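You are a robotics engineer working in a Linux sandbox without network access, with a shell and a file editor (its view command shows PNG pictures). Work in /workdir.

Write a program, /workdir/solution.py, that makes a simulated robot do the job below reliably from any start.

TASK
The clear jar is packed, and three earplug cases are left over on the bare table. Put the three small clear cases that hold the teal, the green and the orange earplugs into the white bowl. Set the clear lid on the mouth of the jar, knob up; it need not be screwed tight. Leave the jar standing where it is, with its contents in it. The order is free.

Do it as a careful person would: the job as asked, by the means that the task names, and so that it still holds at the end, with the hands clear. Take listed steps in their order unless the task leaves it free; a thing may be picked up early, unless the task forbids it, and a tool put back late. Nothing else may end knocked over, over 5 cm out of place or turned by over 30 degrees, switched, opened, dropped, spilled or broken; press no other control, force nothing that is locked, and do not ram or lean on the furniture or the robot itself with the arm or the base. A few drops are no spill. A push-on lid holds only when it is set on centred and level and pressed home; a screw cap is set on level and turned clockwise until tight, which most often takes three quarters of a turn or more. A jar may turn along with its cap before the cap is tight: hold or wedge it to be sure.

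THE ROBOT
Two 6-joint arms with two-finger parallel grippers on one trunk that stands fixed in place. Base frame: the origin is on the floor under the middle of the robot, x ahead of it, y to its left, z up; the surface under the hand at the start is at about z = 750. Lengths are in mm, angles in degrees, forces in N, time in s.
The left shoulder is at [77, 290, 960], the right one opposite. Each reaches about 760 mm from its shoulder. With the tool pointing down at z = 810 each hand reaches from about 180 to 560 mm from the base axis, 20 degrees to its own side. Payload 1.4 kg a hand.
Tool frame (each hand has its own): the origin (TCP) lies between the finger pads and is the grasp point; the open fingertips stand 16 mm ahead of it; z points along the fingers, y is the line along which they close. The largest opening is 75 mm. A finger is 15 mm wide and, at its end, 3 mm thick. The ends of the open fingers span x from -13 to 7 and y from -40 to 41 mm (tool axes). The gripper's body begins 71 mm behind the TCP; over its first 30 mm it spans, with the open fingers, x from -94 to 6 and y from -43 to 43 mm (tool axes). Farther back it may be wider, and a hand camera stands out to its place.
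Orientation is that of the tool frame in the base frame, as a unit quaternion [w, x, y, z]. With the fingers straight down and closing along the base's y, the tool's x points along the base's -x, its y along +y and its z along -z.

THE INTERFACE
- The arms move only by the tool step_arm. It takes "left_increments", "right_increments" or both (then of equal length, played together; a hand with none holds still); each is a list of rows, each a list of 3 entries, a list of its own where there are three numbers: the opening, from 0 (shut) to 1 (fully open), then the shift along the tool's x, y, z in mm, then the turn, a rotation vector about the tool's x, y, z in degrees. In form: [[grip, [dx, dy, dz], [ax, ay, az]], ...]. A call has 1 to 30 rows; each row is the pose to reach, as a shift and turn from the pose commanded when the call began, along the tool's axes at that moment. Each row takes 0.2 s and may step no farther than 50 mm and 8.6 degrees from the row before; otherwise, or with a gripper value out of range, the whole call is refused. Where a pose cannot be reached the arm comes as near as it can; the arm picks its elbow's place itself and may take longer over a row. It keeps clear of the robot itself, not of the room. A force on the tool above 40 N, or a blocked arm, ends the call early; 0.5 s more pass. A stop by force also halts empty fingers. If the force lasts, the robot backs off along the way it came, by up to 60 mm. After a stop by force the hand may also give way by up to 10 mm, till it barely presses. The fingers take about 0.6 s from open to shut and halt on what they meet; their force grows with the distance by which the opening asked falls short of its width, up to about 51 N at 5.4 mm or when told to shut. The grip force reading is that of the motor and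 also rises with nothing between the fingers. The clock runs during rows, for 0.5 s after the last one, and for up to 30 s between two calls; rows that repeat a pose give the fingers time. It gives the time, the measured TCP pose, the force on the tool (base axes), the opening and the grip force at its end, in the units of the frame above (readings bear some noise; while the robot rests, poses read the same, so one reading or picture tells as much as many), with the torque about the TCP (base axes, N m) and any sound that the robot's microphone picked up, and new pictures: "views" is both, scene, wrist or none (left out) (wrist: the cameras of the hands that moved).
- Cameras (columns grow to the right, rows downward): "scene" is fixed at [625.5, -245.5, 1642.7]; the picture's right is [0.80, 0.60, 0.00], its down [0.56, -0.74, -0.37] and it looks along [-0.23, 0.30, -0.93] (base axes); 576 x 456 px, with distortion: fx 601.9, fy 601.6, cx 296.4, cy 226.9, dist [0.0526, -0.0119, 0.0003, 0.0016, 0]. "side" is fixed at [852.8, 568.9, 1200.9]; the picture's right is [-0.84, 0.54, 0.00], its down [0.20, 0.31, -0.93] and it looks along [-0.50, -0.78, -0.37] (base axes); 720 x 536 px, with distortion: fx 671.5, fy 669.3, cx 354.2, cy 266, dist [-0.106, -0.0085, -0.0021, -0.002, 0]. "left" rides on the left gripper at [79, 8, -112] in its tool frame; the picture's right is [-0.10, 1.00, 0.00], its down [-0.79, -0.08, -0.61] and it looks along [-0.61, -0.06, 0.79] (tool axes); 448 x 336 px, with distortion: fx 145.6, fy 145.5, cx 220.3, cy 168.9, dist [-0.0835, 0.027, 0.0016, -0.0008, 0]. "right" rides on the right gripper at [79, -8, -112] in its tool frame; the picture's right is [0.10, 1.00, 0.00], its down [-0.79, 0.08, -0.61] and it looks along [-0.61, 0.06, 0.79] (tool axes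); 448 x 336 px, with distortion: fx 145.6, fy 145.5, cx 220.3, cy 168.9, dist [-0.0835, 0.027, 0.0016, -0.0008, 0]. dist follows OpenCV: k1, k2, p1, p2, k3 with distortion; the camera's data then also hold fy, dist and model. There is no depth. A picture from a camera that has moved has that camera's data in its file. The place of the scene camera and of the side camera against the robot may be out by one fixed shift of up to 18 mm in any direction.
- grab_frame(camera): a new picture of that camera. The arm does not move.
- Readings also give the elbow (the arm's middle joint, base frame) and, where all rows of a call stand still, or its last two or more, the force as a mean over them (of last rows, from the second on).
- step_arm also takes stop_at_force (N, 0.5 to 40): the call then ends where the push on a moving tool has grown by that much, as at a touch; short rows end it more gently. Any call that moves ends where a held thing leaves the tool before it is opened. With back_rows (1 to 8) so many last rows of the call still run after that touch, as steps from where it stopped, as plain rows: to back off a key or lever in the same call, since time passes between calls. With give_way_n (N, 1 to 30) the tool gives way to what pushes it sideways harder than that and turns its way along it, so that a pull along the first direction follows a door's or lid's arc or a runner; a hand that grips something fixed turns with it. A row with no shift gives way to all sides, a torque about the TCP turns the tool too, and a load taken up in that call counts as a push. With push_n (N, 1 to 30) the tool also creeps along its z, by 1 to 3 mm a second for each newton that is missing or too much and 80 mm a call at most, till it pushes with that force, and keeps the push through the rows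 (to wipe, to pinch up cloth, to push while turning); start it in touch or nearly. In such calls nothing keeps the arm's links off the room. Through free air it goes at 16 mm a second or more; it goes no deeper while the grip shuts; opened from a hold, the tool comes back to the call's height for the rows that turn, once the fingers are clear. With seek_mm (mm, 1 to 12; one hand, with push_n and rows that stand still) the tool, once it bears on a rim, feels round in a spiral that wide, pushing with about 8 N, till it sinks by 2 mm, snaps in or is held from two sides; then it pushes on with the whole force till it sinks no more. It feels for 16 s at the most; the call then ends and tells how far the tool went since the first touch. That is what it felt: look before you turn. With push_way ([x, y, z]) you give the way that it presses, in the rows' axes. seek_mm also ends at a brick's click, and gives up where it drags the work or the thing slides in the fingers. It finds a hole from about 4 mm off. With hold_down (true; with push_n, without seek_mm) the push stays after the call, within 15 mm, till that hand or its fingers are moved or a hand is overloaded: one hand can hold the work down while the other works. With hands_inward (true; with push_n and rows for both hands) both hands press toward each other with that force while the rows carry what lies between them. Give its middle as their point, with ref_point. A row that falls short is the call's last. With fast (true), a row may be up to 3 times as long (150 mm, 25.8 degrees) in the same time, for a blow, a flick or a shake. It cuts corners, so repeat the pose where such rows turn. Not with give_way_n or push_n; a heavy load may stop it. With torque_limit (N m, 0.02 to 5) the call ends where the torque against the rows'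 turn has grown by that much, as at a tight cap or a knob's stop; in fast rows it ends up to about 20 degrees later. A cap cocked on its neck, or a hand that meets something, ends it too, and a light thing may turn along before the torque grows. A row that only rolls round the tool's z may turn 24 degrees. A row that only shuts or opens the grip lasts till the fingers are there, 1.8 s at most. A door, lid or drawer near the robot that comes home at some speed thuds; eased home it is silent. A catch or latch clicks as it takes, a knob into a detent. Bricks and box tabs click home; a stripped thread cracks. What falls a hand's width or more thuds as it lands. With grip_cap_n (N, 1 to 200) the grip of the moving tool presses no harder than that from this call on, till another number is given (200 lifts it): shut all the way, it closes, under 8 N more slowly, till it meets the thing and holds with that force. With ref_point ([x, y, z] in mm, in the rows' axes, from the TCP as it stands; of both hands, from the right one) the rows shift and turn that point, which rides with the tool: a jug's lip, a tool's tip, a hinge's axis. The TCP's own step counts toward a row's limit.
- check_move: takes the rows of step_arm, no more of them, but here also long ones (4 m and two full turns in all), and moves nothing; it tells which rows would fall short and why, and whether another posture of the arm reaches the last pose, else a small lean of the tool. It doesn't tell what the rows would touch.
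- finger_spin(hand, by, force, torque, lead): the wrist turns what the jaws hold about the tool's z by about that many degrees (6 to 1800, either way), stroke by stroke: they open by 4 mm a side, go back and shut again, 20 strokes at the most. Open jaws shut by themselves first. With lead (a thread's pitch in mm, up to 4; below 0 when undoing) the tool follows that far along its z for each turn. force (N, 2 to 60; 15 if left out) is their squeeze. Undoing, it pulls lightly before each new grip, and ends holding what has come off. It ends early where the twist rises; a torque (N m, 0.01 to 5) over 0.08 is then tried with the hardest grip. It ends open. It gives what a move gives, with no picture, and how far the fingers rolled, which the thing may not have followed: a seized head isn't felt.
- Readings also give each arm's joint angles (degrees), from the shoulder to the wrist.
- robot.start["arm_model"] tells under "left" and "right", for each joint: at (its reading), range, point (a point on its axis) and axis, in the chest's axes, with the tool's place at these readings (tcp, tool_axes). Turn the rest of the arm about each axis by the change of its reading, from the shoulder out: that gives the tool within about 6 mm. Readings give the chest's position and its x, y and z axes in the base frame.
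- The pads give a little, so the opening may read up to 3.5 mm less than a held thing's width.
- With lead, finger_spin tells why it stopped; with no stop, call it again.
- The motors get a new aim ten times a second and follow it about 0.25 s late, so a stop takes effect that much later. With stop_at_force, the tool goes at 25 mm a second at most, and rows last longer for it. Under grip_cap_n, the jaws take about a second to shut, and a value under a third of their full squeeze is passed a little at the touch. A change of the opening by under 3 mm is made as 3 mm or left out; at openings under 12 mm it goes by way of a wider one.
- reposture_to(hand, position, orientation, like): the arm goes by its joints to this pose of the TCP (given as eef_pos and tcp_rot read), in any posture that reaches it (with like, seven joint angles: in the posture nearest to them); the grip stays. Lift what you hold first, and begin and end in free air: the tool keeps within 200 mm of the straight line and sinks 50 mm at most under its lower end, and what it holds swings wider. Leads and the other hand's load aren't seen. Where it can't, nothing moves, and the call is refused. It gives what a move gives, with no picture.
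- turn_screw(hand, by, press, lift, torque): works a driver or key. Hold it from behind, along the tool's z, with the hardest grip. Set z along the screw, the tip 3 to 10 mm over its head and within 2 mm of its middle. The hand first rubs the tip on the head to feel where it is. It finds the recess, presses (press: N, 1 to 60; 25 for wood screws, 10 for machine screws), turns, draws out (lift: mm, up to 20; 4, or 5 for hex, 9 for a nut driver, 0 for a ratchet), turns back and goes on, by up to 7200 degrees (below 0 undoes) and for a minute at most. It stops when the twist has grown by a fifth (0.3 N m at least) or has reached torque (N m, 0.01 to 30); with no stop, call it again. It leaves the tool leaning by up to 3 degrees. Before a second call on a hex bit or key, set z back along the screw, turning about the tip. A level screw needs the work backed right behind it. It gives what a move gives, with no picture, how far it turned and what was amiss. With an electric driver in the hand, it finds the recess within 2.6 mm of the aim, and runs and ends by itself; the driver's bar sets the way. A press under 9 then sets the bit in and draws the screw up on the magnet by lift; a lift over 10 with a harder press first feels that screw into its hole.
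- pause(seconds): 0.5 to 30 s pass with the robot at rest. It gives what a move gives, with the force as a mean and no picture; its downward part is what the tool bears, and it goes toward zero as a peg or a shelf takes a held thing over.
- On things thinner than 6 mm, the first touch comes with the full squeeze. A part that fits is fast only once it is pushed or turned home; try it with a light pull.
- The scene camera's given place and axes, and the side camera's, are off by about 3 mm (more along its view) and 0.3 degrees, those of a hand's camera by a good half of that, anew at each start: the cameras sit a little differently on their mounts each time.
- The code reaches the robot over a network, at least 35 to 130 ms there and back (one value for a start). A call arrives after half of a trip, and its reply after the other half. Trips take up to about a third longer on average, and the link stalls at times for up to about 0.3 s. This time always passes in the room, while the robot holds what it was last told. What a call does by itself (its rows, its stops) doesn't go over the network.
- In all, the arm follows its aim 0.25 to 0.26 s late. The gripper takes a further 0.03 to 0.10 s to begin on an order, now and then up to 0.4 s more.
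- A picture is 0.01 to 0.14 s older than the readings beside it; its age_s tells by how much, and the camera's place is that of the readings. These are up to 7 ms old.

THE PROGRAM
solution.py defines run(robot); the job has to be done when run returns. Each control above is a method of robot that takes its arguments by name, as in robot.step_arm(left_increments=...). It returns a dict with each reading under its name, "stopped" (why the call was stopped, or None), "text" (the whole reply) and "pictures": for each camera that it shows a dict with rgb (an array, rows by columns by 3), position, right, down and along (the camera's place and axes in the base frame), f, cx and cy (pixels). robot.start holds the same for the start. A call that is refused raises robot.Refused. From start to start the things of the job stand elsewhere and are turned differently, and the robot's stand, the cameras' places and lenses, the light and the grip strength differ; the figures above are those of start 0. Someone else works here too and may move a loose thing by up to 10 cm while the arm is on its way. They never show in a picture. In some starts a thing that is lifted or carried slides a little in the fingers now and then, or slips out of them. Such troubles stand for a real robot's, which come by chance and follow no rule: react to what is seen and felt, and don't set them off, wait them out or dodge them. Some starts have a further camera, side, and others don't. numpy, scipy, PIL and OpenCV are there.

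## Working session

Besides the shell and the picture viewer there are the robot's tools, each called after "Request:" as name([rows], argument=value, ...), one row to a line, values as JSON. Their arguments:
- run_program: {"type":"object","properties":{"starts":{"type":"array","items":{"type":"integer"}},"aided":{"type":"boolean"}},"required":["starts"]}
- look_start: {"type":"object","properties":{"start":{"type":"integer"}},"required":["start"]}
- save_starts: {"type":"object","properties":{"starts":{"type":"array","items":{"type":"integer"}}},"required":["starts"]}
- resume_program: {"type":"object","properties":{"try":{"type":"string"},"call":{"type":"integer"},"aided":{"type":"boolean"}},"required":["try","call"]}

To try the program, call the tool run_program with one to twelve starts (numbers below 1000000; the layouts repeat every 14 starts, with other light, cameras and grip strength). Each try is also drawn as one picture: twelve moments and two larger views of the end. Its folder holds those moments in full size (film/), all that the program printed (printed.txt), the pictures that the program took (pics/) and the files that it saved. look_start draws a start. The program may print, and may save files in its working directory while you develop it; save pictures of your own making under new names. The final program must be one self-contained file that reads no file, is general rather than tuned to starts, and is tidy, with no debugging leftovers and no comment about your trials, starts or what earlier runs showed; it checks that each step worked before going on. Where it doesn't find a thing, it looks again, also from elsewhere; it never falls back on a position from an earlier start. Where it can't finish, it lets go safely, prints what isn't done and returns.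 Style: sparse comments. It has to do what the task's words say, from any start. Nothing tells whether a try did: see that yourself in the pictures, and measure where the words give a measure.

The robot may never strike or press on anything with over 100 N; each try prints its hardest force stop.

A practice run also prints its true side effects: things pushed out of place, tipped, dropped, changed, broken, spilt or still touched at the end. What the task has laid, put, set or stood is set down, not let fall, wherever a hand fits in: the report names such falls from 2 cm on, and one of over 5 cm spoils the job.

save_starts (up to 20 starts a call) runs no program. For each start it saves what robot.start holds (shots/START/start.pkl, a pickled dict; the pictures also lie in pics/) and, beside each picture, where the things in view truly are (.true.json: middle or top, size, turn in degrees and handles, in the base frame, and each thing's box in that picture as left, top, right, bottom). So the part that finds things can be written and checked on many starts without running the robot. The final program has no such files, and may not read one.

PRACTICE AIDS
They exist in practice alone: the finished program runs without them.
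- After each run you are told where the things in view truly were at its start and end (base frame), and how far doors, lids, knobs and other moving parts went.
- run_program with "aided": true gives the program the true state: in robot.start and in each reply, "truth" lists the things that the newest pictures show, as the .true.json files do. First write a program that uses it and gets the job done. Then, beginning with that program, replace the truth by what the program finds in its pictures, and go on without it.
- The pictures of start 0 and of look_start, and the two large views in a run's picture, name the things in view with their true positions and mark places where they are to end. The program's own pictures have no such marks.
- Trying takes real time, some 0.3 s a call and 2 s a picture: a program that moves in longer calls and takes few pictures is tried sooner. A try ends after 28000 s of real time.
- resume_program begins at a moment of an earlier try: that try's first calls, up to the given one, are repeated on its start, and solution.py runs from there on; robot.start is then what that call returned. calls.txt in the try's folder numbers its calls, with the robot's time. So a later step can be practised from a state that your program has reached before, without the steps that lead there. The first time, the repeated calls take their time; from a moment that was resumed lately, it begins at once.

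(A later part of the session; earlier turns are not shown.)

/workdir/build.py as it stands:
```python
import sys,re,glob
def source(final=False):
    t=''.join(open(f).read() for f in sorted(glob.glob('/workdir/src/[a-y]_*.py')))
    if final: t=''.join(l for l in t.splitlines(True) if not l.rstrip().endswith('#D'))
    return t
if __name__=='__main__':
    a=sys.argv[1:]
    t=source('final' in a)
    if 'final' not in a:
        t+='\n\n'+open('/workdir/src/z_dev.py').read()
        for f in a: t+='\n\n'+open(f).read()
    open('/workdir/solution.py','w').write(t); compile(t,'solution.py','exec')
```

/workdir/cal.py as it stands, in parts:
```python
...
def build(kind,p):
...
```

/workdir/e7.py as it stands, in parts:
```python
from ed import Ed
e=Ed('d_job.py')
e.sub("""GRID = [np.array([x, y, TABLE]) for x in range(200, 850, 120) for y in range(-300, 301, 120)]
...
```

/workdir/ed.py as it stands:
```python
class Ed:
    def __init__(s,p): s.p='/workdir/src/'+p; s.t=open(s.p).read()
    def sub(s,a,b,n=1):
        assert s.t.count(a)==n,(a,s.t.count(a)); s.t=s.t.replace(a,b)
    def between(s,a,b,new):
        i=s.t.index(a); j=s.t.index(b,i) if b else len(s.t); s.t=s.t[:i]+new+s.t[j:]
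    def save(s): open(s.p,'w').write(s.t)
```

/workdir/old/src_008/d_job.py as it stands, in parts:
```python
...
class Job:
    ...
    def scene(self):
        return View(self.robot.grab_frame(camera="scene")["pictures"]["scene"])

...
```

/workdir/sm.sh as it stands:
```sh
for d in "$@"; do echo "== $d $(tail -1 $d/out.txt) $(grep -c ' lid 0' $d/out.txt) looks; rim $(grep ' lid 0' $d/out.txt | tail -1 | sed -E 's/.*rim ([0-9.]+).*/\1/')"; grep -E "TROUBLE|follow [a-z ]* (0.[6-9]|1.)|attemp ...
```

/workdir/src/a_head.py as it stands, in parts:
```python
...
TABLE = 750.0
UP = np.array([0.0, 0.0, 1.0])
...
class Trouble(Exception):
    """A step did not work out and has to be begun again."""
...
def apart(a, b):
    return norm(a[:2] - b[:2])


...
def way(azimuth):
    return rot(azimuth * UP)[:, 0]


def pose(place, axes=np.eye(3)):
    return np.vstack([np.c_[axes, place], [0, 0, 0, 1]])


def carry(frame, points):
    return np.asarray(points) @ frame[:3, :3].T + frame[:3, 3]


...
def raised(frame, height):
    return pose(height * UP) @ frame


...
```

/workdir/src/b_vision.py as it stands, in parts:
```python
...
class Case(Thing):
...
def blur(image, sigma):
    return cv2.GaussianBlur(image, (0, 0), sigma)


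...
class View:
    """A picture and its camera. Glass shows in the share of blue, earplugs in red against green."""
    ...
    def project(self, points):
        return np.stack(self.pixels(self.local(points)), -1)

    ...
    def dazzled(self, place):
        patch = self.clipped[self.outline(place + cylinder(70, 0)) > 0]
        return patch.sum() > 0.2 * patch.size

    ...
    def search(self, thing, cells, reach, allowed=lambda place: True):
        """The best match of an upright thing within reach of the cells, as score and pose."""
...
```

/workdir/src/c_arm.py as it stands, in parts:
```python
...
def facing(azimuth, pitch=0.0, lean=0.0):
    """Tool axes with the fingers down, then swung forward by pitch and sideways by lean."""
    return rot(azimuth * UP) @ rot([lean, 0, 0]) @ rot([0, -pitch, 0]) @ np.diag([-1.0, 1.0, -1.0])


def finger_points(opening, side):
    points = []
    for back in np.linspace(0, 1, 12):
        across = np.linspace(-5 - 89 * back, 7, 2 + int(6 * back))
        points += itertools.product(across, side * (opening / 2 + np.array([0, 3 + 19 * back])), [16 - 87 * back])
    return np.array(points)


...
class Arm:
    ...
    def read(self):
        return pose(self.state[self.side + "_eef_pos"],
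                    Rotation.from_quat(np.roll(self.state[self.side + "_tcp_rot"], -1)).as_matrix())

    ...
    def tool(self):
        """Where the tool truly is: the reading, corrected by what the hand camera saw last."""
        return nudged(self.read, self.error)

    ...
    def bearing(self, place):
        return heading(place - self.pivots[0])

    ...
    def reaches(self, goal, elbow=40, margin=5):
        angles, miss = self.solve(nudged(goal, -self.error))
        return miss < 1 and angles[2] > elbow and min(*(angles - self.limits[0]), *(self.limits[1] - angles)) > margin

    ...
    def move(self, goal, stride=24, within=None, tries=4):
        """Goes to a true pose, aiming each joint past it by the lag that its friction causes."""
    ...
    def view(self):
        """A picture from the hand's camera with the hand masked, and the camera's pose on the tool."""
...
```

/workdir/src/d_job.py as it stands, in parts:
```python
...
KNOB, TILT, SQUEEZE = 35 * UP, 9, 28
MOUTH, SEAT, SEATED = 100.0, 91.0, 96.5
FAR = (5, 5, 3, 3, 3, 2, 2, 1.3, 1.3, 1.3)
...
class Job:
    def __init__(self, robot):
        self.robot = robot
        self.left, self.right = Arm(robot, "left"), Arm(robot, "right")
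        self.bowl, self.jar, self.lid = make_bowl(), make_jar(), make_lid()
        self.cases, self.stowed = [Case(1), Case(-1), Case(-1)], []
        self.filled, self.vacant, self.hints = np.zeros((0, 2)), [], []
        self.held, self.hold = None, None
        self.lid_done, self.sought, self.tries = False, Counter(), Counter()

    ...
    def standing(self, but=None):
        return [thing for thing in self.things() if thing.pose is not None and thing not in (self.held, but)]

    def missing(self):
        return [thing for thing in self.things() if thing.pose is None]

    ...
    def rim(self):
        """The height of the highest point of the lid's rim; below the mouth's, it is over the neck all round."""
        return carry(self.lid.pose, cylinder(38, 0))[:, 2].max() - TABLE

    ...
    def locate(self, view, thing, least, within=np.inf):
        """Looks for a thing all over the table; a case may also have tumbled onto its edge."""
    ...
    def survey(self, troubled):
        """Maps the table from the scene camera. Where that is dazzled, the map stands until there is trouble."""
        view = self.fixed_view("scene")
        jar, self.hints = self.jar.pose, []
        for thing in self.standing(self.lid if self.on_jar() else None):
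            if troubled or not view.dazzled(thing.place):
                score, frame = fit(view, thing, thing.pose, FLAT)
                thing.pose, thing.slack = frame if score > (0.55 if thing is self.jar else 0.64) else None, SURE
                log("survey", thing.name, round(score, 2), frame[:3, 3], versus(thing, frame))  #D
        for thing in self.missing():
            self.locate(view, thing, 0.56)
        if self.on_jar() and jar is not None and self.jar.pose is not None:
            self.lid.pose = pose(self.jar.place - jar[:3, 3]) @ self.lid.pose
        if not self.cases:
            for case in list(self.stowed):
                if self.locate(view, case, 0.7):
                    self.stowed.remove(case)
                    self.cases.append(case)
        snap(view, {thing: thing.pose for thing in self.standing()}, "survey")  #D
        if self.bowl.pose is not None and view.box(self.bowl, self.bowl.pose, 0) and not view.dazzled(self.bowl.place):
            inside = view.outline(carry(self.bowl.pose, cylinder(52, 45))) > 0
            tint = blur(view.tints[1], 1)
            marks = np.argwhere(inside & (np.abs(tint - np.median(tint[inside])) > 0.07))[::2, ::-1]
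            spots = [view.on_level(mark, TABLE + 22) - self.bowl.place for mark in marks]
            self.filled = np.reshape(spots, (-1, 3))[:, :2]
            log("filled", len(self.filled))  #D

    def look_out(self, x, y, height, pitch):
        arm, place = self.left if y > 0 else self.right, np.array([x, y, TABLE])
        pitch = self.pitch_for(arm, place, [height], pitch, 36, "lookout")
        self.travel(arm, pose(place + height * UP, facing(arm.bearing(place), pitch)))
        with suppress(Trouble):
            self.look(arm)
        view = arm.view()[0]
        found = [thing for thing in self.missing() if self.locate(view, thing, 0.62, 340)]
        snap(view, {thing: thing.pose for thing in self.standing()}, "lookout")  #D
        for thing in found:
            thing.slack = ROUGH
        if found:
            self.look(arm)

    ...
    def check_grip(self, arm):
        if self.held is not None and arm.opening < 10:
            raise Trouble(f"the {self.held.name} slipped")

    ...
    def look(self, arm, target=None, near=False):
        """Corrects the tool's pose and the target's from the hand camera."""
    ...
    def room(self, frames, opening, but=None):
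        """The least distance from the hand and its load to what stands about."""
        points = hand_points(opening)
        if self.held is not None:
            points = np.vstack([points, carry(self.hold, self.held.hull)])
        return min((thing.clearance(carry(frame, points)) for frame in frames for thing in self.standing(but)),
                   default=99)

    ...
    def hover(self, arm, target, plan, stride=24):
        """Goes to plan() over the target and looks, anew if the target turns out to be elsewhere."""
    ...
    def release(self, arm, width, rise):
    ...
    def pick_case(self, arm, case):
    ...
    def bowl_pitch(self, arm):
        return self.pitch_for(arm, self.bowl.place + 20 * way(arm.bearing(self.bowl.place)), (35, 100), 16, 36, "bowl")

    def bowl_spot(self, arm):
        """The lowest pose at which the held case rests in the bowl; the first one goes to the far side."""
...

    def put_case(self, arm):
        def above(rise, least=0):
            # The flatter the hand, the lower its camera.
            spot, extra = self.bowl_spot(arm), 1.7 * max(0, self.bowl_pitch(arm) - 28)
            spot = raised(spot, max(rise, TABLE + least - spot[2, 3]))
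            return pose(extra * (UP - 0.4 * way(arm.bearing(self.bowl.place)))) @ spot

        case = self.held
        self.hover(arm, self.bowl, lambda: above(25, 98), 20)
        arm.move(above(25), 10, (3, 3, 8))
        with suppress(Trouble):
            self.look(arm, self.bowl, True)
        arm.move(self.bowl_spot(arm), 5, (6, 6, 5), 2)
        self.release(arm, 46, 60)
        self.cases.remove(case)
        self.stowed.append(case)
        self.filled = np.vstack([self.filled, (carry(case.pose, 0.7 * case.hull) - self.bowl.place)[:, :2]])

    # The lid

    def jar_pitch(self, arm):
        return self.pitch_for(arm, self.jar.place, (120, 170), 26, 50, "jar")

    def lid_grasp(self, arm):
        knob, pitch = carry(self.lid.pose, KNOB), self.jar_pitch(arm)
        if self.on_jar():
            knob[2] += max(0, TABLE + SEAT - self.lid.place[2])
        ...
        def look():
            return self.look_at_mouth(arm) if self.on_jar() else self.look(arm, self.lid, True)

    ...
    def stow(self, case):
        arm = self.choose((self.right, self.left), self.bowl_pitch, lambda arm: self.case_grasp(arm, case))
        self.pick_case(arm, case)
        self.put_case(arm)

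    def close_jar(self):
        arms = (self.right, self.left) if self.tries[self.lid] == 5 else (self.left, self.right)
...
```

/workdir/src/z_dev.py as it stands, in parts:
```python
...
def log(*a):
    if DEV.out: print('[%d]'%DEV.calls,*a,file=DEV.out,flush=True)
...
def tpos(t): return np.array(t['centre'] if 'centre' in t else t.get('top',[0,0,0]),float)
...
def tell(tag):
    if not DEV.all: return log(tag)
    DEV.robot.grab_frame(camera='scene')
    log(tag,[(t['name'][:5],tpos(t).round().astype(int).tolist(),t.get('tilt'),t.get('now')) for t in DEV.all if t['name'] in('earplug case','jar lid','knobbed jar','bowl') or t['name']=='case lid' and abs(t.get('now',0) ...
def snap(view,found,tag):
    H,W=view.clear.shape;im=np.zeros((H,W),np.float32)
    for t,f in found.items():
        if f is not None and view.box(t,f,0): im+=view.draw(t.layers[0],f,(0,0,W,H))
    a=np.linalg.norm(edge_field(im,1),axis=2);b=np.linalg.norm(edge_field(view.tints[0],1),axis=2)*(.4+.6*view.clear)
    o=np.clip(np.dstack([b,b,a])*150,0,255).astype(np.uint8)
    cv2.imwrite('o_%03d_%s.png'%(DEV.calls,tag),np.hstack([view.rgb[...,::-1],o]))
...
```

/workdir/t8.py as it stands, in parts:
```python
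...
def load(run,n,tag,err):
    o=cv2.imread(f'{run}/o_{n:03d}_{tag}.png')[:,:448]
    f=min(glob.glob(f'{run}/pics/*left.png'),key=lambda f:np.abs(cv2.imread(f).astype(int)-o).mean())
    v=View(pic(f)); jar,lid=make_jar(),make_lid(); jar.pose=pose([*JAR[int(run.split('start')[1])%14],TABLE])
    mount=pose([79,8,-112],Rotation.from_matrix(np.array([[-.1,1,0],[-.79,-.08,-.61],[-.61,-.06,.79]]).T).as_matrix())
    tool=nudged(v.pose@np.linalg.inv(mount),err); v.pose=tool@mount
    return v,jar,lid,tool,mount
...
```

View /workdir/runs/022_start300/film.png

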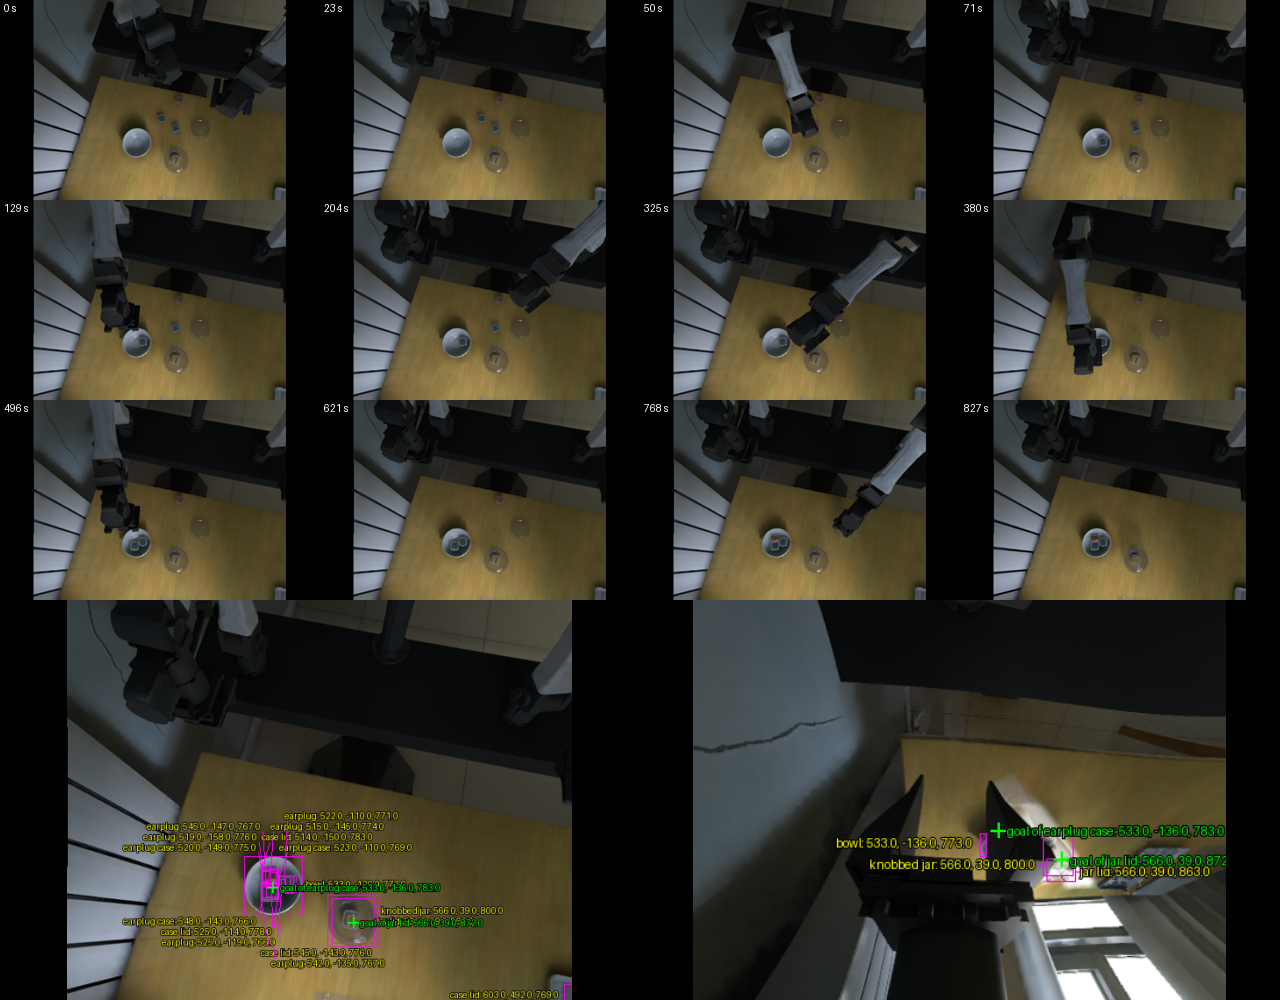

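```bash
cd /workdir; python - <<'E'
from ed import Ed
e=Ed('d_job.py')
e.between('    def put_case(self, arm):','    # The lid','''    def over_rim(self, arm, offset, leeway):
        """The pose that has the held case so far off the bowl's axis, and by leeway higher than its rim."""
        axes = facing(arm.bearing(self.bowl.place), self.bowl_pitch(arm))
        lowest = (np.vstack([carry(self.hold, self.held.hull), finger_points(arm.opening, 1)]) @ axes[2]).min()
        place = self.bowl.place + offset - axes @ carry(self.hold, self.held.height / 2 * UP)
        return pose([*place[:2], TABLE + self.bowl.height + leeway - lowest], axes)

    def bowl_side(self, arm):
        """A free side of the bowl, from which the hand does not hide it."""
        def cost(angle):
            return 2 * abs(abs(angle) - 110) + apart(self.bowl.place + BESIDE * way(azimuth + angle), arm.tool[:3, 3])

        azimuth = arm.bearing(self.bowl.place)
        for least, angle in itertools.product((20, 6), sorted(range(-170, 180, 20), key=cost)):
            side = way(azimuth + angle)
            poses = [self.over_rim(arm, out * side, leeway) for out, leeway in ((BESIDE, 40), (BESIDE, 5), (50, 5))]
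            if self.room(poses, arm.opening, self.bowl) > least and all(arm.reaches(frame, 15, 2) for frame in poses):
                log("side", angle, self.bowl_pitch(arm), least)  #D
                return side
        raise Trouble("there is no room beside the bowl")

    def bowl_stays(self, arm):
        before = self.bowl.place
        try:
            self.look(arm, self.bowl, True)
        except Trouble:
            self.check_grip(arm)
            return False
        return apart(before, self.bowl.place) < 7

    def put_case(self, arm):
        """Looks from beside the bowl and crosses its rim low, so that a case that slips does not fall far."""
        case, leeway = self.held, LEEWAY
        self.hover(arm, self.bowl, lambda: self.over_rim(arm, BESIDE * self.bowl_side(arm), 35), 20)
        side = self.bowl_side(arm)
        for out, within in (BESIDE, (4, 4, 3)), (BESIDE - 7, (4, 4, 1.5)), (58, None):
            arm.move(self.over_rim(arm, out * side, leeway), 5, within, 3)
            tell("crossing %d" % out)  #D
            if out != BESIDE - 7 and not self.bowl_stays(arm):
                leeway += 10
                log("LEEWAY", leeway)  #D
                arm.move(raised(arm.tool, 10), 5)
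        middle = carry(self.bowl_spot(arm) @ self.hold, case.height / 2 * UP)
        arm.move(self.over_rim(arm, middle - self.bowl.place, leeway), 6, (5, 5, 8), 2)
        tell("crossing 0")  #D
        self.bowl_stays(arm)
        arm.move(self.bowl_spot(arm), 5, (6, 6, 5), 2)
        self.release(arm, 46, 60)
        self.cases.remove(case)
        self.stowed.append(case)
        self.filled = np.vstack([self.filled, (carry(case.pose, 0.7 * case.hull) - self.bowl.place)[:, :2]])

''')
e.sub('''MOUTH, SEAT, SEATED =''','''BESIDE, LEEWAY = 95, 8
MOUTH, SEAT, SEATED =''')
e.save()
E
python - <<'E'
import re
t=open('/workdir/src/z_dev.py').read()
t=t.replace("tpos(t).round().astype(int).tolist(),t.get('tilt'),t.get('now'))","tpos(t).round().astype(int).tolist(),t.get('tilt'),t.get('now'))")
open('/workdir/src/z_dev.py','w').write(t)
E
cat > cr.py <<'E'
import re,sys,ast,numpy as np
for d in sys.argv[1:]:
    line=d.split('/')[1]
    for l in open(d+'/out.txt'):
        if '] side' in l: side=l.split()[2:4]
        if 'LEEWAY' in l: line+=' LEEWAY'
        m=re.search(r'crossing (\d+) (\[.*)',l)
        if m:
            T=ast.literal_eval(m[2]);cs=[t for t in T if t[0]=='earpl'];b=[t for t in T if t[0]=='bowl']
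            if m[1]=='95': line+='\n   side/pitch %s'%side
            if not cs or not b: line+=' | ?';continue
            c=max(cs,key=lambda t:t[1][2]);a=np.radians(c[2] or 0)
            low=c[1][2]-750-5*np.cos(a)-15.3*np.sin(a)
            line+=' | r%.0f z%d t%d clr %.0f b%s'%(np.hypot(c[1][0]-b[0][1][0],c[1][1]-b[0][1][1]),c[1][2],c[2],low-46,b[0][1][:2])
    print(line)
E
python build.py
```

```text
(no output)
```

Request:
run_program(starts=[300,302,310,305], aided=true)

```text
start 300: the program ran to its end; ended at 385 s after 188 calls; force stops 0; side effects: none; picture: runs/023_start300/film.png
truly, at the start (base frame, mm): earplug case middle [433.0, 13.0, 755.0], turned -150.0 degrees; bowl middle [532.0, -135.0, 773.0], turned 150.0 degrees; earplug case middle [404.0, -58.0, 755.0], turned 108.0 degrees; earplug case middle [303.0, 4.0, 755.0], turned 160.0 degrees; jar lid middle [410.0, 120.0, 772.0], turned 180.0 degrees; knobbed jar middle [566.0, 39.0, 800.0], turned -97.0 degrees; case lid middle [303.0, 4.0, 765.0], turned to -0.0 degrees (shut 0.0, open 170.0); earplug middle [296.0, 5.0, 757.0], turned -107.0 degrees; earplug middle [310.0, 2.0, 757.0], turned 73.0 degrees; case lid middle [404.0, -58.0, 765.0], turned to -0.0 degrees (shut 0.0, open 170.0); case lid middle [433.0, 13.0, 765.0], turned to -0.0 degrees (shut 0.0, open 170.0); earplug middle [407.0, -64.0, 757.0], turned 22.0 degrees; earplug middle [401.0, -52.0, 757.0], turned -159.0 degrees; earplug middle [428.0, 9.0, 757.0], turned -57.0 degrees; earplug middle [439.0, 17.0, 757.0], turned 123.0 degrees; case lid middle [566.0, 39.0, 785.0], turned to -0.0 degrees (shut 0.0, open 170.0)
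truly, at the end (base frame, mm): earplug case middle [517.0, -142.0, 765.0], turned -75.0 degrees; bowl middle [532.0, -135.0, 773.0], turned 150.0 degrees; earplug case middle [554.0, -130.0, 767.0], turned 104.0 degrees; earplug case middle [548.0, -129.0, 784.0], turned 107.0 degrees; jar lid middle [570.0, 36.0, 863.0], turned -178.0 degrees; knobbed jar middle [570.0, 36.0, 800.0], turned -96.0 degrees; case lid middle [518.0, -141.0, 776.0], turned to -0.0 degrees (shut 0.0, open 170.0); earplug middle [520.0, -145.0, 767.0], turned 19.0 degrees; earplug middle [515.0, -133.0, 767.0], turned -168.0 degrees; case lid middle [545.0, -130.0, 794.0], turned to -0.0 degrees (shut 0.0, open 170.0); earplug middle [546.0, -135.0, 785.0], turned 20.0 degrees; earplug middle [542.0, -122.0, 785.0], turned -159.0 degrees; case lid middle [551.0, -131.0, 777.0], turned to -0.0 degrees (shut 0.0, open 170.0); earplug middle [552.0, -138.0, 768.0], turned 14.0 degrees; earplug middle [549.0, -124.0, 768.0], turned -162.0 degrees; case lid middle [603.0, 492.0, 769.0], turned to -0.0 degrees (shut 0.0, open 170.0)
truly, parts that move: case lid turns from 0 (shut) to 170 (open) degrees: -0 at the start, -0 to -0 on the way, -0 at the end; case lid turns from 0 (shut) to 170 (open) degrees: -0 at the start, -0 to -0 on the way, -0 at the end; case lid turns from 0 (shut) to 170 (open) degrees: -0 at the start, -0 to -0 on the way, -0 at the end; case lid turns from 0 (shut) to 170 (open) degrees: -0 at the start, -0 to -0 on the way, -0 at the end; case lid turns from 0 (shut) to 170 (open) degrees: -0 at the start, -0 to -0 on the way, -0 at the end; case lid turns from 0 (shut) to 170 (open) degrees: -0 at the start, -0 to -0 on the way, -0 at the end; case lid turns from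 0 (shut) to 170 (open) degrees: -0 at the start, -0 to -0 on the way, -0 at the end; case lid turns from 0 (shut) to 170 (open) degrees: -0 at the start, -0 to -0 on the way, -0 at the end
Done: the three cases are in the bowl and the lid is on the jar.

start 302: the program ran to its end; ended at 387 s after 184 calls; force stops 0; side effects: none; picture: runs/023_start302/film.png
truly, at the start (base frame, mm): earplug case middle [447.0, 79.0, 755.0], turned 120.0 degrees; bowl middle [553.0, -31.0, 773.0], turned -178.0 degrees; earplug case middle [435.0, -33.0, 755.0], turned -115.0 degrees; earplug case middle [318.0, 46.0, 755.0], turned 163.0 degrees; jar lid middle [410.0, 170.0, 772.0], turned 180.0 degrees; knobbed jar middle [579.0, 150.0, 800.0], turned 95.0 degrees; case lid middle [318.0, 46.0, 765.0], turned to -0.0 degrees (shut 0.0, open 170.0); earplug middle [311.0, 47.0, 757.0], turned -104.0 degrees; earplug middle [325.0, 45.0, 757.0], turned 76.0 degrees; case lid middle [435.0, -33.0, 765.0], turned to -0.0 degrees (shut 0.0, open 170.0); earplug middle [433.0, -40.0, 757.0], turned -22.0 degrees; earplug middle [437.0, -27.0, 757.0], turned 158.0 degrees; case lid middle [447.0, 79.0, 765.0], turned to -0.0 degrees (shut 0.0, open 170.0); earplug middle [443.0, 84.0, 757.0], turned -147.0 degrees; earplug middle [452.0, 73.0, 757.0], turned 33.0 degrees; case lid middle [579.0, 150.0, 785.0], turned to -0.0 degrees (shut 0.0, open 170.0)
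truly, at the end (base frame, mm): earplug case middle [547.0, -38.0, 762.0], turned 125.0 degrees; bowl middle [555.0, -31.0, 773.0], turned -176.0 degrees; earplug case middle [580.0, -16.0, 770.0], turned -59.0 degrees; earplug case middle [544.0, -42.0, 780.0], turned 117.0 degrees; jar lid middle [590.0, 146.0, 863.0], turned -175.0 degrees; knobbed jar middle [590.0, 146.0, 800.0], turned 95.0 degrees; case lid middle [545.0, -42.0, 790.0], turned to -0.0 degrees (shut 0.0, open 170.0)
truly, parts that move: case lid turns from 0 (shut) to 170 (open) degrees: -0 at the start, -0 to -0 on the way, -0 at the end; case lid turns from 0 (shut) to 170 (open) degrees: -0 at the start, -0 to -0 on the way, 0 at the end; case lid turns from 0 (shut) to 170 (open) degrees: -0 at the start, -0 to -0 on the way, -0 at the end; case lid turns from 0 (shut) to 170 (open) degrees: -0 at the start, -0 to -0 on the way, -0 at the end; case lid turns from 0 (shut) to 170 (open) degrees: -0 at the start, -0 to -0 on the way, -0 at the end; case lid turns from 0 (shut) to 170 (open) degrees: -0 at the start, -0 to -0 on the way, -0 at the end; case lid turns from 0 (shut) to 170 (open) degrees: -0 at the start, -0 to -0 on the way, -0 at the end; case lid turns from 0 (shut) to 170 (open) degrees: -0 at the start, -0 to -0 on the way, -0 at the end
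Done: the three cases are in the bowl and the lid is on the jar.

start 310: the program ran to its end; ended at 430 s after 192 calls; force stops 0; side effects: none; picture: runs/023_start310/film.png
truly, at the start (base frame, mm): earplug case middle [433.0, 63.0, 755.0], turned -107.0 degrees; bowl middle [699.0, -96.0, 773.0], turned 78.0 degrees; earplug case middle [456.0, -27.0, 755.0], turned 80.0 degrees; earplug case middle [324.0, 80.0, 755.0], turned -1.0 degrees; jar lid middle [460.0, 170.0, 772.0], turned 180.0 degrees; knobbed jar middle [618.0, 105.0, 800.0], turned 28.0 degrees; case lid middle [324.0, 80.0, 765.0], turned to -0.0 degrees (shut 0.0, open 170.0); earplug middle [317.0, 79.0, 757.0], turned -88.0 degrees; earplug middle [331.0, 81.0, 757.0], turned 92.0 degrees; case lid middle [433.0, 63.0, 765.0], turned to -0.0 degrees (shut 0.0, open 170.0); case lid middle [456.0, -27.0, 765.0], turned to -0.0 degrees (shut 0.0, open 170.0); earplug middle [434.0, 70.0, 757.0], turned 166.0 degrees; earplug middle [456.0, -34.0, 757.0], turned -7.0 degrees; earplug middle [432.0, 56.0, 757.0], turned -14.0 degrees; earplug middle [456.0, -20.0, 757.0], turned 173.0 degrees; earplug middle [612.0, 101.0, 777.0]
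truly, at the end (base frame, mm): earplug case middle [687.0, -103.0, 762.0], turned -67.0 degrees; bowl middle [696.0, -97.0, 773.0], turned 83.0 degrees; earplug case middle [722.0, -88.0, 768.0], turned 113.0 degrees; earplug case middle [713.0, -84.0, 785.0], turned -66.0 degrees; jar lid middle [622.0, 102.0, 863.0], turned 179.0 degrees; knobbed jar middle [622.0, 102.0, 800.0], turned 32.0 degrees
truly, parts that move: case lid turns from 0 (shut) to 170 (open) degrees: -0 at the start, -0 to -0 on the way, -0 at the end; case lid turns from 0 (shut) to 170 (open) degrees: -0 at the start, -0 to -0 on the way, -0 at the end; case lid turns from 0 (shut) to 170 (open) degrees: -0 at the start, -0 to -0 on the way, -0 at the end; case lid turns from 0 (shut) to 170 (open) degrees: -0 at the start, -0 to -0 on the way, -0 at the end; case lid turns from 0 (shut) to 170 (open) degrees: -0 at the start, -0 to -0 on the way, -0 at the end; case lid turns from 0 (shut) to 170 (open) degrees: -0 at the start, -0 to -0 on the way, -0 at the end; case lid turns from 0 (shut) to 170 (open) degrees: -0 at the start, -0 to -0 on the way, -0 at the end; case lid turns from 0 (shut) to 170 (open) degrees: -0 at the start, -0 to -0 on the way, -0 at the end
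Done: the three cases are in the bowl and the lid is on the jar.

start 305: the program ran to its end; ended at 391 s after 185 calls; force stops 0; side effects: none; picture: runs/023_start305/film.png
truly, at the start (base frame, mm): earplug case middle [451.0, -26.0, 755.0], turned -133.0 degrees; bowl middle [669.0, -140.0, 773.0], turned -169.0 degrees; earplug case middle [419.0, -114.0, 755.0], turned -142.0 degrees; earplug case middle [294.0, 19.0, 755.0], turned -118.0 degrees; jar lid middle [410.0, 70.0, 772.0], turned 180.0 degrees; knobbed jar middle [578.0, 96.0, 800.0], turned 173.0 degrees; case lid middle [419.0, -114.0, 765.0], turned to -0.0 degrees (shut 0.0, open 170.0); earplug middle [414.0, -119.0, 757.0], turned -49.0 degrees; earplug middle [424.0, -109.0, 757.0], turned 131.0 degrees; case lid middle [294.0, 19.0, 765.0], turned to -0.0 degrees (shut 0.0, open 170.0); earplug middle [291.0, 12.0, 757.0], turned -25.0 degrees; earplug middle [296.0, 25.0, 757.0], turned 155.0 degrees; case lid middle [451.0, -26.0, 765.0], turned to -0.0 degrees (shut 0.0, open 170.0); earplug middle [447.0, -31.0, 757.0], turned -40.0 degrees; earplug middle [455.0, -20.0, 757.0], turned 140.0 degrees; earplug middle [570.0, 95.0, 777.0]
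truly, at the end (base frame, mm): earplug case middle [696.0, -133.0, 770.0], turned -74.0 degrees; bowl middle [667.0, -140.0, 773.0], turned -165.0 degrees; earplug case middle [657.0, -146.0, 762.0], turned -65.0 degrees; earplug case middle [685.0, -132.0, 785.0], turned -68.0 degrees; jar lid middle [584.0, 93.0, 863.0], turned -165.0 degrees; knobbed jar middle [584.0, 93.0, 800.0], turned 175.0 degrees
truly, parts that move: case lid turns from 0 (shut) to 170 (open) degrees: -0 at the start, -0 to -0 on the way, -0 at the end; case lid turns from 0 (shut) to 170 (open) degrees: -0 at the start, -0 to -0 on the way, -0 at the end; case lid turns from 0 (shut) to 170 (open) degrees: -0 at the start, -0 to -0 on the way, -0 at the end; case lid turns from 0 (shut) to 170 (open) degrees: -0 at the start, -0 to -0 on the way, -0 at the end; case lid turns from 0 (shut) to 170 (open) degrees: -0 at the start, -0 to -0 on the way, -0 at the end; case lid turns from 0 (shut) to 170 (open) degrees: -0 at the start, -0 to -0 on the way, -0 at the end; case lid turns from 0 (shut) to 170 (open) degrees: -0 at the start, -0 to -0 on the way, -0 at the end; case lid turns from 0 (shut) to 170 (open) degrees: -0 at the start, -0 to -0 on the way, -0 at the end
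Done: the three cases are in the bowl and the lid is on the jar.
```

```bash
cd /workdir; python cr.py runs/023*; sh sm.sh runs/023*; grep -A16 -m1 "] side" runs/023_start310/out.txt | grep -v crossing | cut -c1-210
```

```text
023_start300
   side/pitch ['110', '16'] | r92 z814 t10 clr 10 b[532, -135] | r85 z810 t9 clr 7 b[532, -135] | r57 z812 t9 clr 9 b[532, -135] | r24 z810 t9 clr 7 b[532, -135]
   side/pitch ['110', '16'] | r89 z812 t8 clr 9 b[532, -135] | r85 z807 t8 clr 4 b[532, -135] | r58 z808 t8 clr 5 b[532, -135] | r11 z807 t7 clr 4 b[532, -135]
   side/pitch ['110', '16'] | r93 z811 t8 clr 8 b[532, -135] | r85 z809 t8 clr 6 b[532, -135] | r56 z810 t8 clr 7 b[532, -135] | r26 z811 t7 clr 8 b[532, -135]
023_start302
   side/pitch ['110', '26'] | r91 z809 t11 clr 5 b[553, -31] | r83 z807 t13 clr 3 b[553, -31] | r54 z807 t13 clr 3 b[553, -31] | r28 z808 t13 clr 4 b[553, -31]
   side/pitch ['110', '28'] | r90 z810 t2 clr 8 b[555, -31] | r82 z807 t2 clr 5 b[555, -31] | r52 z807 t2 clr 5 b[555, -31] | r15 z808 t3 clr 6 b[555, -31]
   side/pitch ['110', '28'] | r91 z812 t20 clr 6 b[555, -31] | r81 z813 t20 clr 7 b[555, -31] | r53 z813 t20 clr 7 b[555, -31] | r15 z808 t23 clr 1 b[555, -31]
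023_start305
   side/pitch ['110', '44'] | r93 z819 t37 clr 10 b[669, -140] | r88 z818 t37 clr 9 b[669, -140] | r59 z819 t38 clr 10 b[669, -140] | r22 z819 t38 clr 10 b[669, -140]
   side/pitch ['110', '44'] | r89 z816 t37 clr 7 b[669, -140] | r84 z810 t37 clr 1 b[669, -140] | r54 z812 t37 clr 3 b[669, -140] | r14 z815 t37 clr 6 b[669, -140]
   side/pitch ['110', '42'] | r89 z813 t32 clr 5 b[667, -141] | r84 z810 t31 clr 2 b[667, -141] | r52 z810 t30 clr 2 b[667, -141] | r17 z809 t32 clr 1 b[667, -141]
023_start310
   side/pitch ['110', '50'] | r91 z821 t42 clr 11 b[699, -96] | r92 z819 t42 clr 9 b[699, -96] | r63 z819 t41 clr 9 b[699, -96] | r18 z820 t42 clr 10 b[699, -96]
   side/pitch ['110', '50'] | r93 z813 t24 clr 6 b[699, -96] | r87 z810 t24 clr 3 b[699, -96] | r59 z811 t24 clr 4 b[699, -96] | r14 z811 t25 clr 4 b[699, -96]
   side/pitch ['110', '50'] | r91 z819 t45 clr 9 b[696, -97] | r86 z817 t44 clr 7 b[696, -97] | r57 z820 t45 clr 10 b[696, -97] | r12 z819 t45 clr 9 b[696, -97]
== runs/023_start300 [188] real time 521.8912622928619 8 looks; rim 91.9
== runs/023_start302 [184] real time 526.6075923442841 11 looks; rim 93.2
== runs/023_start305 [185] real time 561.6445918083191 7 looks; rim 92.2
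[164] follow jar 0.72 [12.  -7.8  0. ]
== runs/023_start310 [192] real time 578.3439404964447 10 looks; rim 91.5
[23] side 110 52 20
[25]   move right goal [630.3 -27.6 856.4] off [-0.1  0.1  3.6  0.4 -0.3 -0.1] change [-6.69, -0.36, 6.68, -52.05, -0.95, -33.93] lag [-0.12, -0.55, -0.09, -0.22, -0.08, -0.42] F [2.32, 1.34, -0.82]
[26] hold 0.25 [ 3.4 -0.2 -3.4  5.3  4.1  0.1] 34.6
[26] look bowl  err [  4.6 -19.7 -30.   -0.3   4.8  -4.8] moved [-14.7 -12.    0. ] {'bow0': 0.67, 'jar1': -0.03, 'lid2': 0.0, 'ora3': 0.0, 'tea4': 0.0}
[26] look bowl 18 err [  1.6 -20.1 -20.9   1.4   6.4  -5. ] moved [  0.1 -10.1   0. ] {'bow0': 0.96, 'jar1': 0.06, 'lid2': 0.0, 'ora3': 0.0, 'tea4': 0.0}
[26] follow jar 0.02 [ 36.6 -31.7   0. ]
[26] side 110 50 20
[27]   move right goal [631.8 -36.7 829.6] off [ 0.9  1.3  5.9  0.5 -0.2 -0. ] change [0.41, 1.32, -0.35, 0.69, 4.4, -3.25] lag [0.16, 0.71, -0.16, -0.14, 0.41, -0.49] F [-2.65, -2.01, 1.56]
[28]   move right goal [631.8 -36.7 829.6] off [ 0.5 -0.1  0.9  0.  -0.  -0.1] change [0.03, 0.42, 0.41, -0.45, 0.3, -0.28] lag [0.19, 0.71, 0.34, -0.52, 0.41, -0.54] F [-0.58, -0.6, 1.79]
[30] hold 0.54 [ 1.2  0.7 -6.  -5.6 10.9  0.1] 34.6
[30] look bowl  err [  1.6 -20.2 -19.    1.6   5.9  -5. ] moved [-1.   3.4  0. ] {'bow0': 0.92, 'jar1': -0.07, 'lid2': 0.0, 'ora3': 0.0, 'tea4': 0.0}
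[31]   move right goal [634.9 -39.  829.6] off [-0.6 -0.2  0.4 -0.1 -0.2 -0.1] change [-0.41, 0.81, -1.26, 1.0, -0.64, -0.41] lag [-0.21, 0.96, -0.88, 0.61, -0.37, -0.5] F [-4.77, -1.96, 0.75]
[33]   move right goal [652.7 -63.2 829.6] off [-0.5  0.3  0.5  0.   0.3 -0.3] change [-3.26, 1.51, -2.89, 1.37, -2.85, -1.8] lag [-0.25, 0.79, -0.34, 0.08, -0.4, -0.55] F [-5.61, -2.37, 0.64]
[35] hold 0.4 [-0.7  0.8 -4.8  3.2  5.5  0.1] 34.6
```

```bash
cd /workdir; for d in runs/022* runs/023* runs/019*; do echo $d $(grep filled $d/out.txt | awk '{print $3}'); done; echo; grep -E "^\[" runs/022_start302/out.txt | grep -B12 -A14 -m1 "TROUBLE" | cut -c1-170
```

```text
runs/022_start300 0 43 90 161 162
runs/022_start301 0 45 69 98 98
runs/022_start302 0 0 43 54 161 162 164
runs/022_start303 0 39 74 81 84
runs/022_start304 0 15 32 80 84
runs/022_start305 0 10 44 108 110
runs/022_start306 0 1 6 64 65
runs/022_start307 0 13 15 44 111 111
runs/022_start308 0 47 95 148 152
runs/022_start309 0 12 20 43 43
runs/022_start310 0 46 19 63 65
runs/022_start311 0 33 61 122 124 124
runs/023_start300 0 29 67 93 95
runs/023_start302 0 15 60 126 126
runs/023_start305 0 14 46 85 83
runs/023_start310 0 34 55 117 114
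runs/019_start206
runs/019_start30 0 56 96 131 139
runs/019_start33 0 20 65 132 134
runs/019_start34 0 37 41 115 114
runs/019_start39 0 41 85 131 129
runs/019_start44 0 13 40 64 64

[19] gripped
[20]   move right goal [432.9 -29.1 807.3] off [-1.2 -1.4 -2.3  0.1  0.4 -0.1] change [-0.0, -3.97, -2.79, 6.75, -0.0, -0.0] lag [0.18, -0.71, -0.79, 0.48, 0.02, -0.0] F 
[20] lifted
[21] hold 0.85 [-0.1 -2.  -1.   2.6 -1.3  0.5] 34.8
[21] bowl spot 26 [17.6  9.5 22.7]
[23]   move right goal [431.7 -30.5 848. ] off [-0.2  0.1 -0.7 -0.2  0.2  0.1] change [0.0, -3.23, -4.66, 7.89, 0.0, 0.0] lag [0.12, -0.93, -0.27, 0.09, -0.06, 0.04] F [-
[24]   move right goal [566.1 -23.9 848. ] off [ 1.1  2.   2.   0.3 -0.7 -0.2] change [-7.93, 18.48, -30.92, -5.34, -13.85, -57.05] lag [-0.22, 1.08, -1.01, 0.39, -0.34, 
[25] hold 0.51 [ 1.6  0.9 -5.1 -4.   1.2  0.4] 34.5
[25] look bowl  err [ 4.1 -6.4 -7.5 -0.7  3.3 -0. ] moved [0. 0. 0.] {'bow0': 0.0, 'jar1': 0.29, 'lid2': 0.84, 'ora3': 0.0, 'tea4': 0.92}
[25] look bowl 18 err [ 1.3 -4.2 -1.1 -3.   2.2 -0.8] moved [0. 0. 0.] {'bow0': -0.01, 'jar1': 0.3, 'lid2': 0.0, 'ora3': 0.0, 'tea4': 0.93}
[25] look bowl -18 err [ 4.1 -6.5 -7.4 -0.7  3.3  0. ] moved [-0. -0.  0.] {'bow0': 0.0, 'jar1': 0.22, 'lid2': 0.84, 'ora3': 0.0, 'tea4': 0.92}
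[25] follow bowl 0.41 [ 35.5 -68.1  -0. ]
[25] TROUBLE the bowl does not look as expected
[25] trouble
[26]   grip 0 34.5 26.8
[28]   move right goal [429.6 -34.3 849.7] off [-0.9 -0.9 -2.5 -0.   0.4 -0.1] change [7.25, -30.38, 53.0, -22.79, 0.43, 0.34] lag [0.21, -1.0, 0.37, -0.13, 0.35, 0.07] F
[29]   move right goal [429.6 -34.3 810.7] off [-1.2 -0.9 -2.6 -0.4  0.5 -0.1] change [0.1, 3.88, 3.33, -7.52, 0.19, -0.09] lag [0.18, 0.43, 0.71, -0.66, 0.25, -0.28] F [
[30] hold 0.54 [ 1.2  1.2 -4.6 -1.4  2.9  0.3] 34.5
[30] look None  err [ 5.2 -8.6 -4.3 -1.1  2.  -0.3] moved None {'bow0': 0.29, 'jar1': 0.0, 'lid2': 0.93, 'ora3': 0.89, 'tea4': 0.9}
[31]   move right goal [429.6 -34.3 770.7] off [-1.4 -1.   2.8  0.   0.6  0.3] change [1.02, 5.11, 1.75, -7.82, 2.45, 1.36] lag [0.33, 1.09, 0.77, -1.5, 0.77, 0.38] F [-0
[32] before release
[33]   grip 49.5 49.5 0.1
[33] released
[34]   move right goal [428.6 -34.8 824.1] off [ 1.5  0.   0.6  0.  -0.1  0. ] change [0.0, -6.09, -3.25, 9.34, -0.0, 0.0] lag [0.08, -0.98, -0.41, 0.21, -0.03, 0.13] F [
[35]   move right goal [430.1 -34.8 884.7] off [ 0.8  0.6  1.6  0.1 -0.2  0.1] change [-0.0, -5.18, -6.79, 11.98, 0.0, 0.0] lag [0.1, -0.87, -0.34, 0.2, 0.04, 0.24] F [-0
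[38]   move right goal [ 230. -300.  980.] off [-0.8  0.1  0.2 -0.1 -0.3 -0.1] change [-35.46, -42.28, 22.5, 46.74, -1.8, 0.21] lag [-0.2, -0.49, 0.46, 0.28, -0.26, 0.03]
[39] survey bowl 0.02 [556.5 -31.7 750. ] 
```

```bash
cd /workdir; ls runs/022_start306/pics | grep scene; cat > t10.py <<'E'
import sys,glob,json,re,numpy as np
from PIL import Image
import build
G={};exec(build.source(True),G);globals().update(G)
grid=np.array([p for p in itertools.product(range(-48,49,3),repeat=2) if np.hypot(*p)<50],float)
for d in sys.argv[1:]:
    L=open(d+'/out.txt').read();places={}
    for m in re.finditer(r'\[(\d+)\] (?:survey|locate) bowl ([\d.]+) +\[(.*?)\]',L):
        if float(m[2])>.6: places[int(m[1])]=np.array([float(x) for x in m[3].split()])
    prev=None;out=[]
    fs=sorted(glob.glob(d+'/pics/*scene.png'))[1:]
    for f,(c,p) in zip(fs,sorted(places.items())):
        j=json.load(open(f[:-4]+'.json'));j['rgb']=np.array(Image.open(f).convert('RGB'));v=View(j)
        u,w=v.project(p+np.c_[grid,np.full(len(grid),22)]).round().astype(int).T
        t=blur(v.tints[1],1)[w,u];t=t-np.median(t)
        out.append('%d/%d/%d(%s)'%((abs(t)>.07).sum(),(abs(t)>.05).sum(),(abs(t)>.04).sum(),'-' if prev is None else (abs(t-prev)>.04).sum()));prev=t
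    print(d[-8:],len(fs),len(places),' '.join(out))
E
python t10.py runs/022*
```

```text
000_scene.json
000_scene.png
007_scene.json
007_scene.png
048_scene.json
048_scene.png
087_scene.json
087_scene.png
124_scene.json
124_scene.png
175_scene.json
175_scene.png
start300 5 5 0/0/0(-) 33/43/50(50) 68/91/113(58) 126/158/197(84) 127/157/190(0)
start301 5 5 0/0/0(-) 42/55/56(57) 68/96/109(77) 98/137/157(118) 98/140/162(0)
start302 7 7 0/0/0(-) 0/0/0(0) 24/39/43(42) 29/71/84(46) 92/121/137(94) 87/122/140(1) 92/124/139(0)
start303 5 5 0/0/0(-) 40/52/59(57) 71/94/110(54) 77/122/141(104) 78/122/137(0)
start304 5 5 0/0/0(-) 19/35/43(37) 33/70/83(48) 88/130/162(118) 94/137/159(0)
start305 5 5 0/0/0(-) 8/27/42(36) 33/69/85(54) 79/107/132(121) 79/108/140(0)
start306 5 5 0/0/0(-) 1/18/29(28) 7/46/67(46) 63/83/109(116) 62/83/107(0)
start307 6 6 0/0/0(-) 13/37/46(45) 13/35/45(0) 44/68/82(50) 109/125/143(93) 110/126/142(0)
start308 5 5 0/0/0(-) 30/46/53(50) 63/89/98(52) 93/140/161(111) 95/141/166(0)
start309 5 5 0/0/0(-) 14/33/42(40) 21/56/83(45) 41/69/94(70) 41/67/95(0)
start310 5 5 0/0/0(-) 39/55/60(59) 14/32/53(47) 49/83/98(123) 49/80/106(0)
start311 6 6 0/0/0(-) 20/38/46(44) 45/75/92(52) 89/132/157(72) 92/132/158(1) 91/133/153(0)
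```

```bash
cd /workdir; python - <<'E'
from ed import Ed
e=Ed('d_job.py')
e.between('''        if not self.cases:
            for case in list(self.stowed):''','    def look_out(','''        self.check_bowl(view)
        if not self.cases:
            for case in list(self.stowed):
                if self.locate(view, case, 0.7):
                    self.stowed.remove(case)
                    self.cases.append(case)
        snap(view, {thing: thing.pose for thing in self.standing()}, "survey")  #D

    def check_bowl(self, view):
        """Notes where plugs show in the bowl. The case that was on its way is in it only if that has changed."""
        case, self.on_its_way = self.on_its_way, None
        if self.bowl.pose is None or view.dazzled(self.bowl.place):
            return
        pixels = view.project(self.bowl.place + IN_BOWL)[:, ::-1].round().astype(int)
        if (pixels < 0).any() or (pixels >= view.clear.shape).any():
            return
        tints = blur(view.tints[1], 1)[tuple(pixels.T)]
        tints -= np.median(tints)
        changed = np.sum(np.abs(tints - self.contents) > 0.04) > 12
        log("filled", np.sum(np.abs(tints) > 0.04), "changed", np.sum(np.abs(tints - self.contents) > 0.04))  #D
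        self.contents, self.filled = tints, IN_BOWL[np.abs(tints) > 0.045, :2]
        if changed and case in self.missing():
            print(f"The {case.name} slipped from the fingers and lies in the bowl.")
            self.cases.remove(case)
            self.stowed.append(case)
        elif not changed and case in self.stowed:
            log("TROUBLE not seen in the bowl")  #D
            self.stowed.remove(case)
            self.cases.append(case)
            self.locate(view, case, 0.56)

''')
e.sub('BESIDE, LEEWAY = 95, 8\n','''BESIDE, LEEWAY = 95, 10
IN_BOWL = np.array([(x, y, 22.0) for x in range(-48, 49, 3) for y in range(-48, 49, 3) if np.hypot(x, y) < 50])
''')
e.sub('''        self.cases, self.stowed = [Case(1), Case(-1), Case(-1)], []
        self.filled, self.vacant, self.hints = np.zeros((0, 2)), [], []
''','''        self.cases, self.stowed, self.on_its_way = [Case(1), Case(-1), Case(-1)], [], None
        self.contents, self.filled = 0.0, np.zeros((0, 2))
        self.vacant, self.hints = [], []
''')
e.sub('''        self.pick_case(arm, case)
        self.put_case(arm)
''','''        self.pick_case(arm, case)
        self.on_its_way = case
        self.put_case(arm)
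''')
e.sub('''        for out, within in (BESIDE, (4, 4, 3)), (BESIDE - 7, (4, 4, 1.5)), (58, None):
            arm.move(self.over_rim(arm, out * side, leeway), 5, within, 3)
            tell("crossing %d" % out)  #D
            if out != BESIDE - 7 and not self.bowl_stays(arm):
                leeway += 10
                log("LEEWAY", leeway)  #D
                arm.move(raised(arm.tool, 10), 5)
''','''        for out in BESIDE, self.bowl.radius:
            arm.move(self.over_rim(arm, BESIDE * side, leeway), 5, (6, 6, 2), 3)
            if out < BESIDE:
                arm.move(self.over_rim(arm, out * side, leeway), 5)
            tell("crossing %d" % out)  #D
            if not self.bowl_stays(arm):
                leeway += 10
                log("LEEWAY", leeway)  #D
                arm.move(raised(arm.tool, 10), 5)
''')
e.save()
E
python - <<'E'
import sys;sys.path.insert(0,'/workdir')
from ed import Ed
e=Ed('d_job.py')
e.between('    def bowl_stays(self, arm):','        middle = carry(self.bowl_spot(arm) @ self.hold','''    def rise_for_rim(self, arm):
        """Looks at the bowl. If that is unclear, or the case has pushed it, the hand rises; returns by how much."""
        before = self.bowl.place
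        with suppress(Trouble):
            self.look(arm, self.bowl, True)
            if apart(before, self.bowl.place) < 7:
                return 0
        log("LEEWAY")  #D
        self.check_grip(arm)
        arm.move(raised(arm.tool, 10), 5)
        return 10

    def put_case(self, arm):
        """Looks from beside the bowl and crosses its rim low, so that a case that slips does not fall far."""
        case = self.held
        self.hover(arm, self.bowl, lambda: self.over_rim(arm, BESIDE * self.bowl_side(arm), 35), 20)
        side = self.bowl_side(arm)
        arm.move(self.over_rim(arm, BESIDE * side, LEEWAY), 5, (4, 4, 3), 3)
        tell("crossing 95")  #D
        leeway = LEEWAY + self.rise_for_rim(arm)
        arm.move(self.over_rim(arm, (BESIDE - 7) * side, leeway), 5, (4, 4, 1.5), 3)
        arm.move(self.over_rim(arm, self.bowl.radius * side, leeway), 5)
        tell("crossing 58")  #D
        leeway += self.rise_for_rim(arm)
''')
e.sub('''        self.bowl_stays(arm)
''','''        with suppress(Trouble):
            self.look(arm, self.bowl, True)
''')
e.save()
E
grep -n -A26 "def put_case" src/d_job.py; python build.py
```

```text
508:    def put_case(self, arm):
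509-        """Looks from beside the bowl and crosses its rim low, so that a case that slips does not fall far."""
510-        case = self.held
511-        self.hover(arm, self.bowl, lambda: self.over_rim(arm, BESIDE * self.bowl_side(arm), 35), 20)
512-        side = self.bowl_side(arm)
513-        arm.move(self.over_rim(arm, BESIDE * side, LEEWAY), 5, (4, 4, 3), 3)
514-        tell("crossing 95")  #D
515-        leeway = LEEWAY + self.rise_for_rim(arm)
516-        arm.move(self.over_rim(arm, (BESIDE - 7) * side, leeway), 5, (4, 4, 1.5), 3)
517-        arm.move(self.over_rim(arm, self.bowl.radius * side, leeway), 5)
518-        tell("crossing 58")  #D
519-        leeway += self.rise_for_rim(arm)
520-        middle = carry(self.bowl_spot(arm) @ self.hold, case.height / 2 * UP)
521-        arm.move(self.over_rim(arm, middle - self.bowl.place, leeway), 6, (5, 5, 8), 2)
522-        tell("crossing 0")  #D
523-        with suppress(Trouble):
524-            self.look(arm, self.bowl, True)
525-        arm.move(self.bowl_spot(arm), 5, (6, 6, 5), 2)
526-        self.release(arm, 46, 60)
527-        self.cases.remove(case)
528-        self.stowed.append(case)
529-        self.filled = np.vstack([self.filled, (carry(case.pose, 0.7 * case.hull) - self.bowl.place)[:, :2]])
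530-
531-    # The lid
532-
533-    def jar_pitch(self, arm):
534-        return self.pitch_for(arm, self.jar.place, (120, 170), 26, 50, "jar")
```

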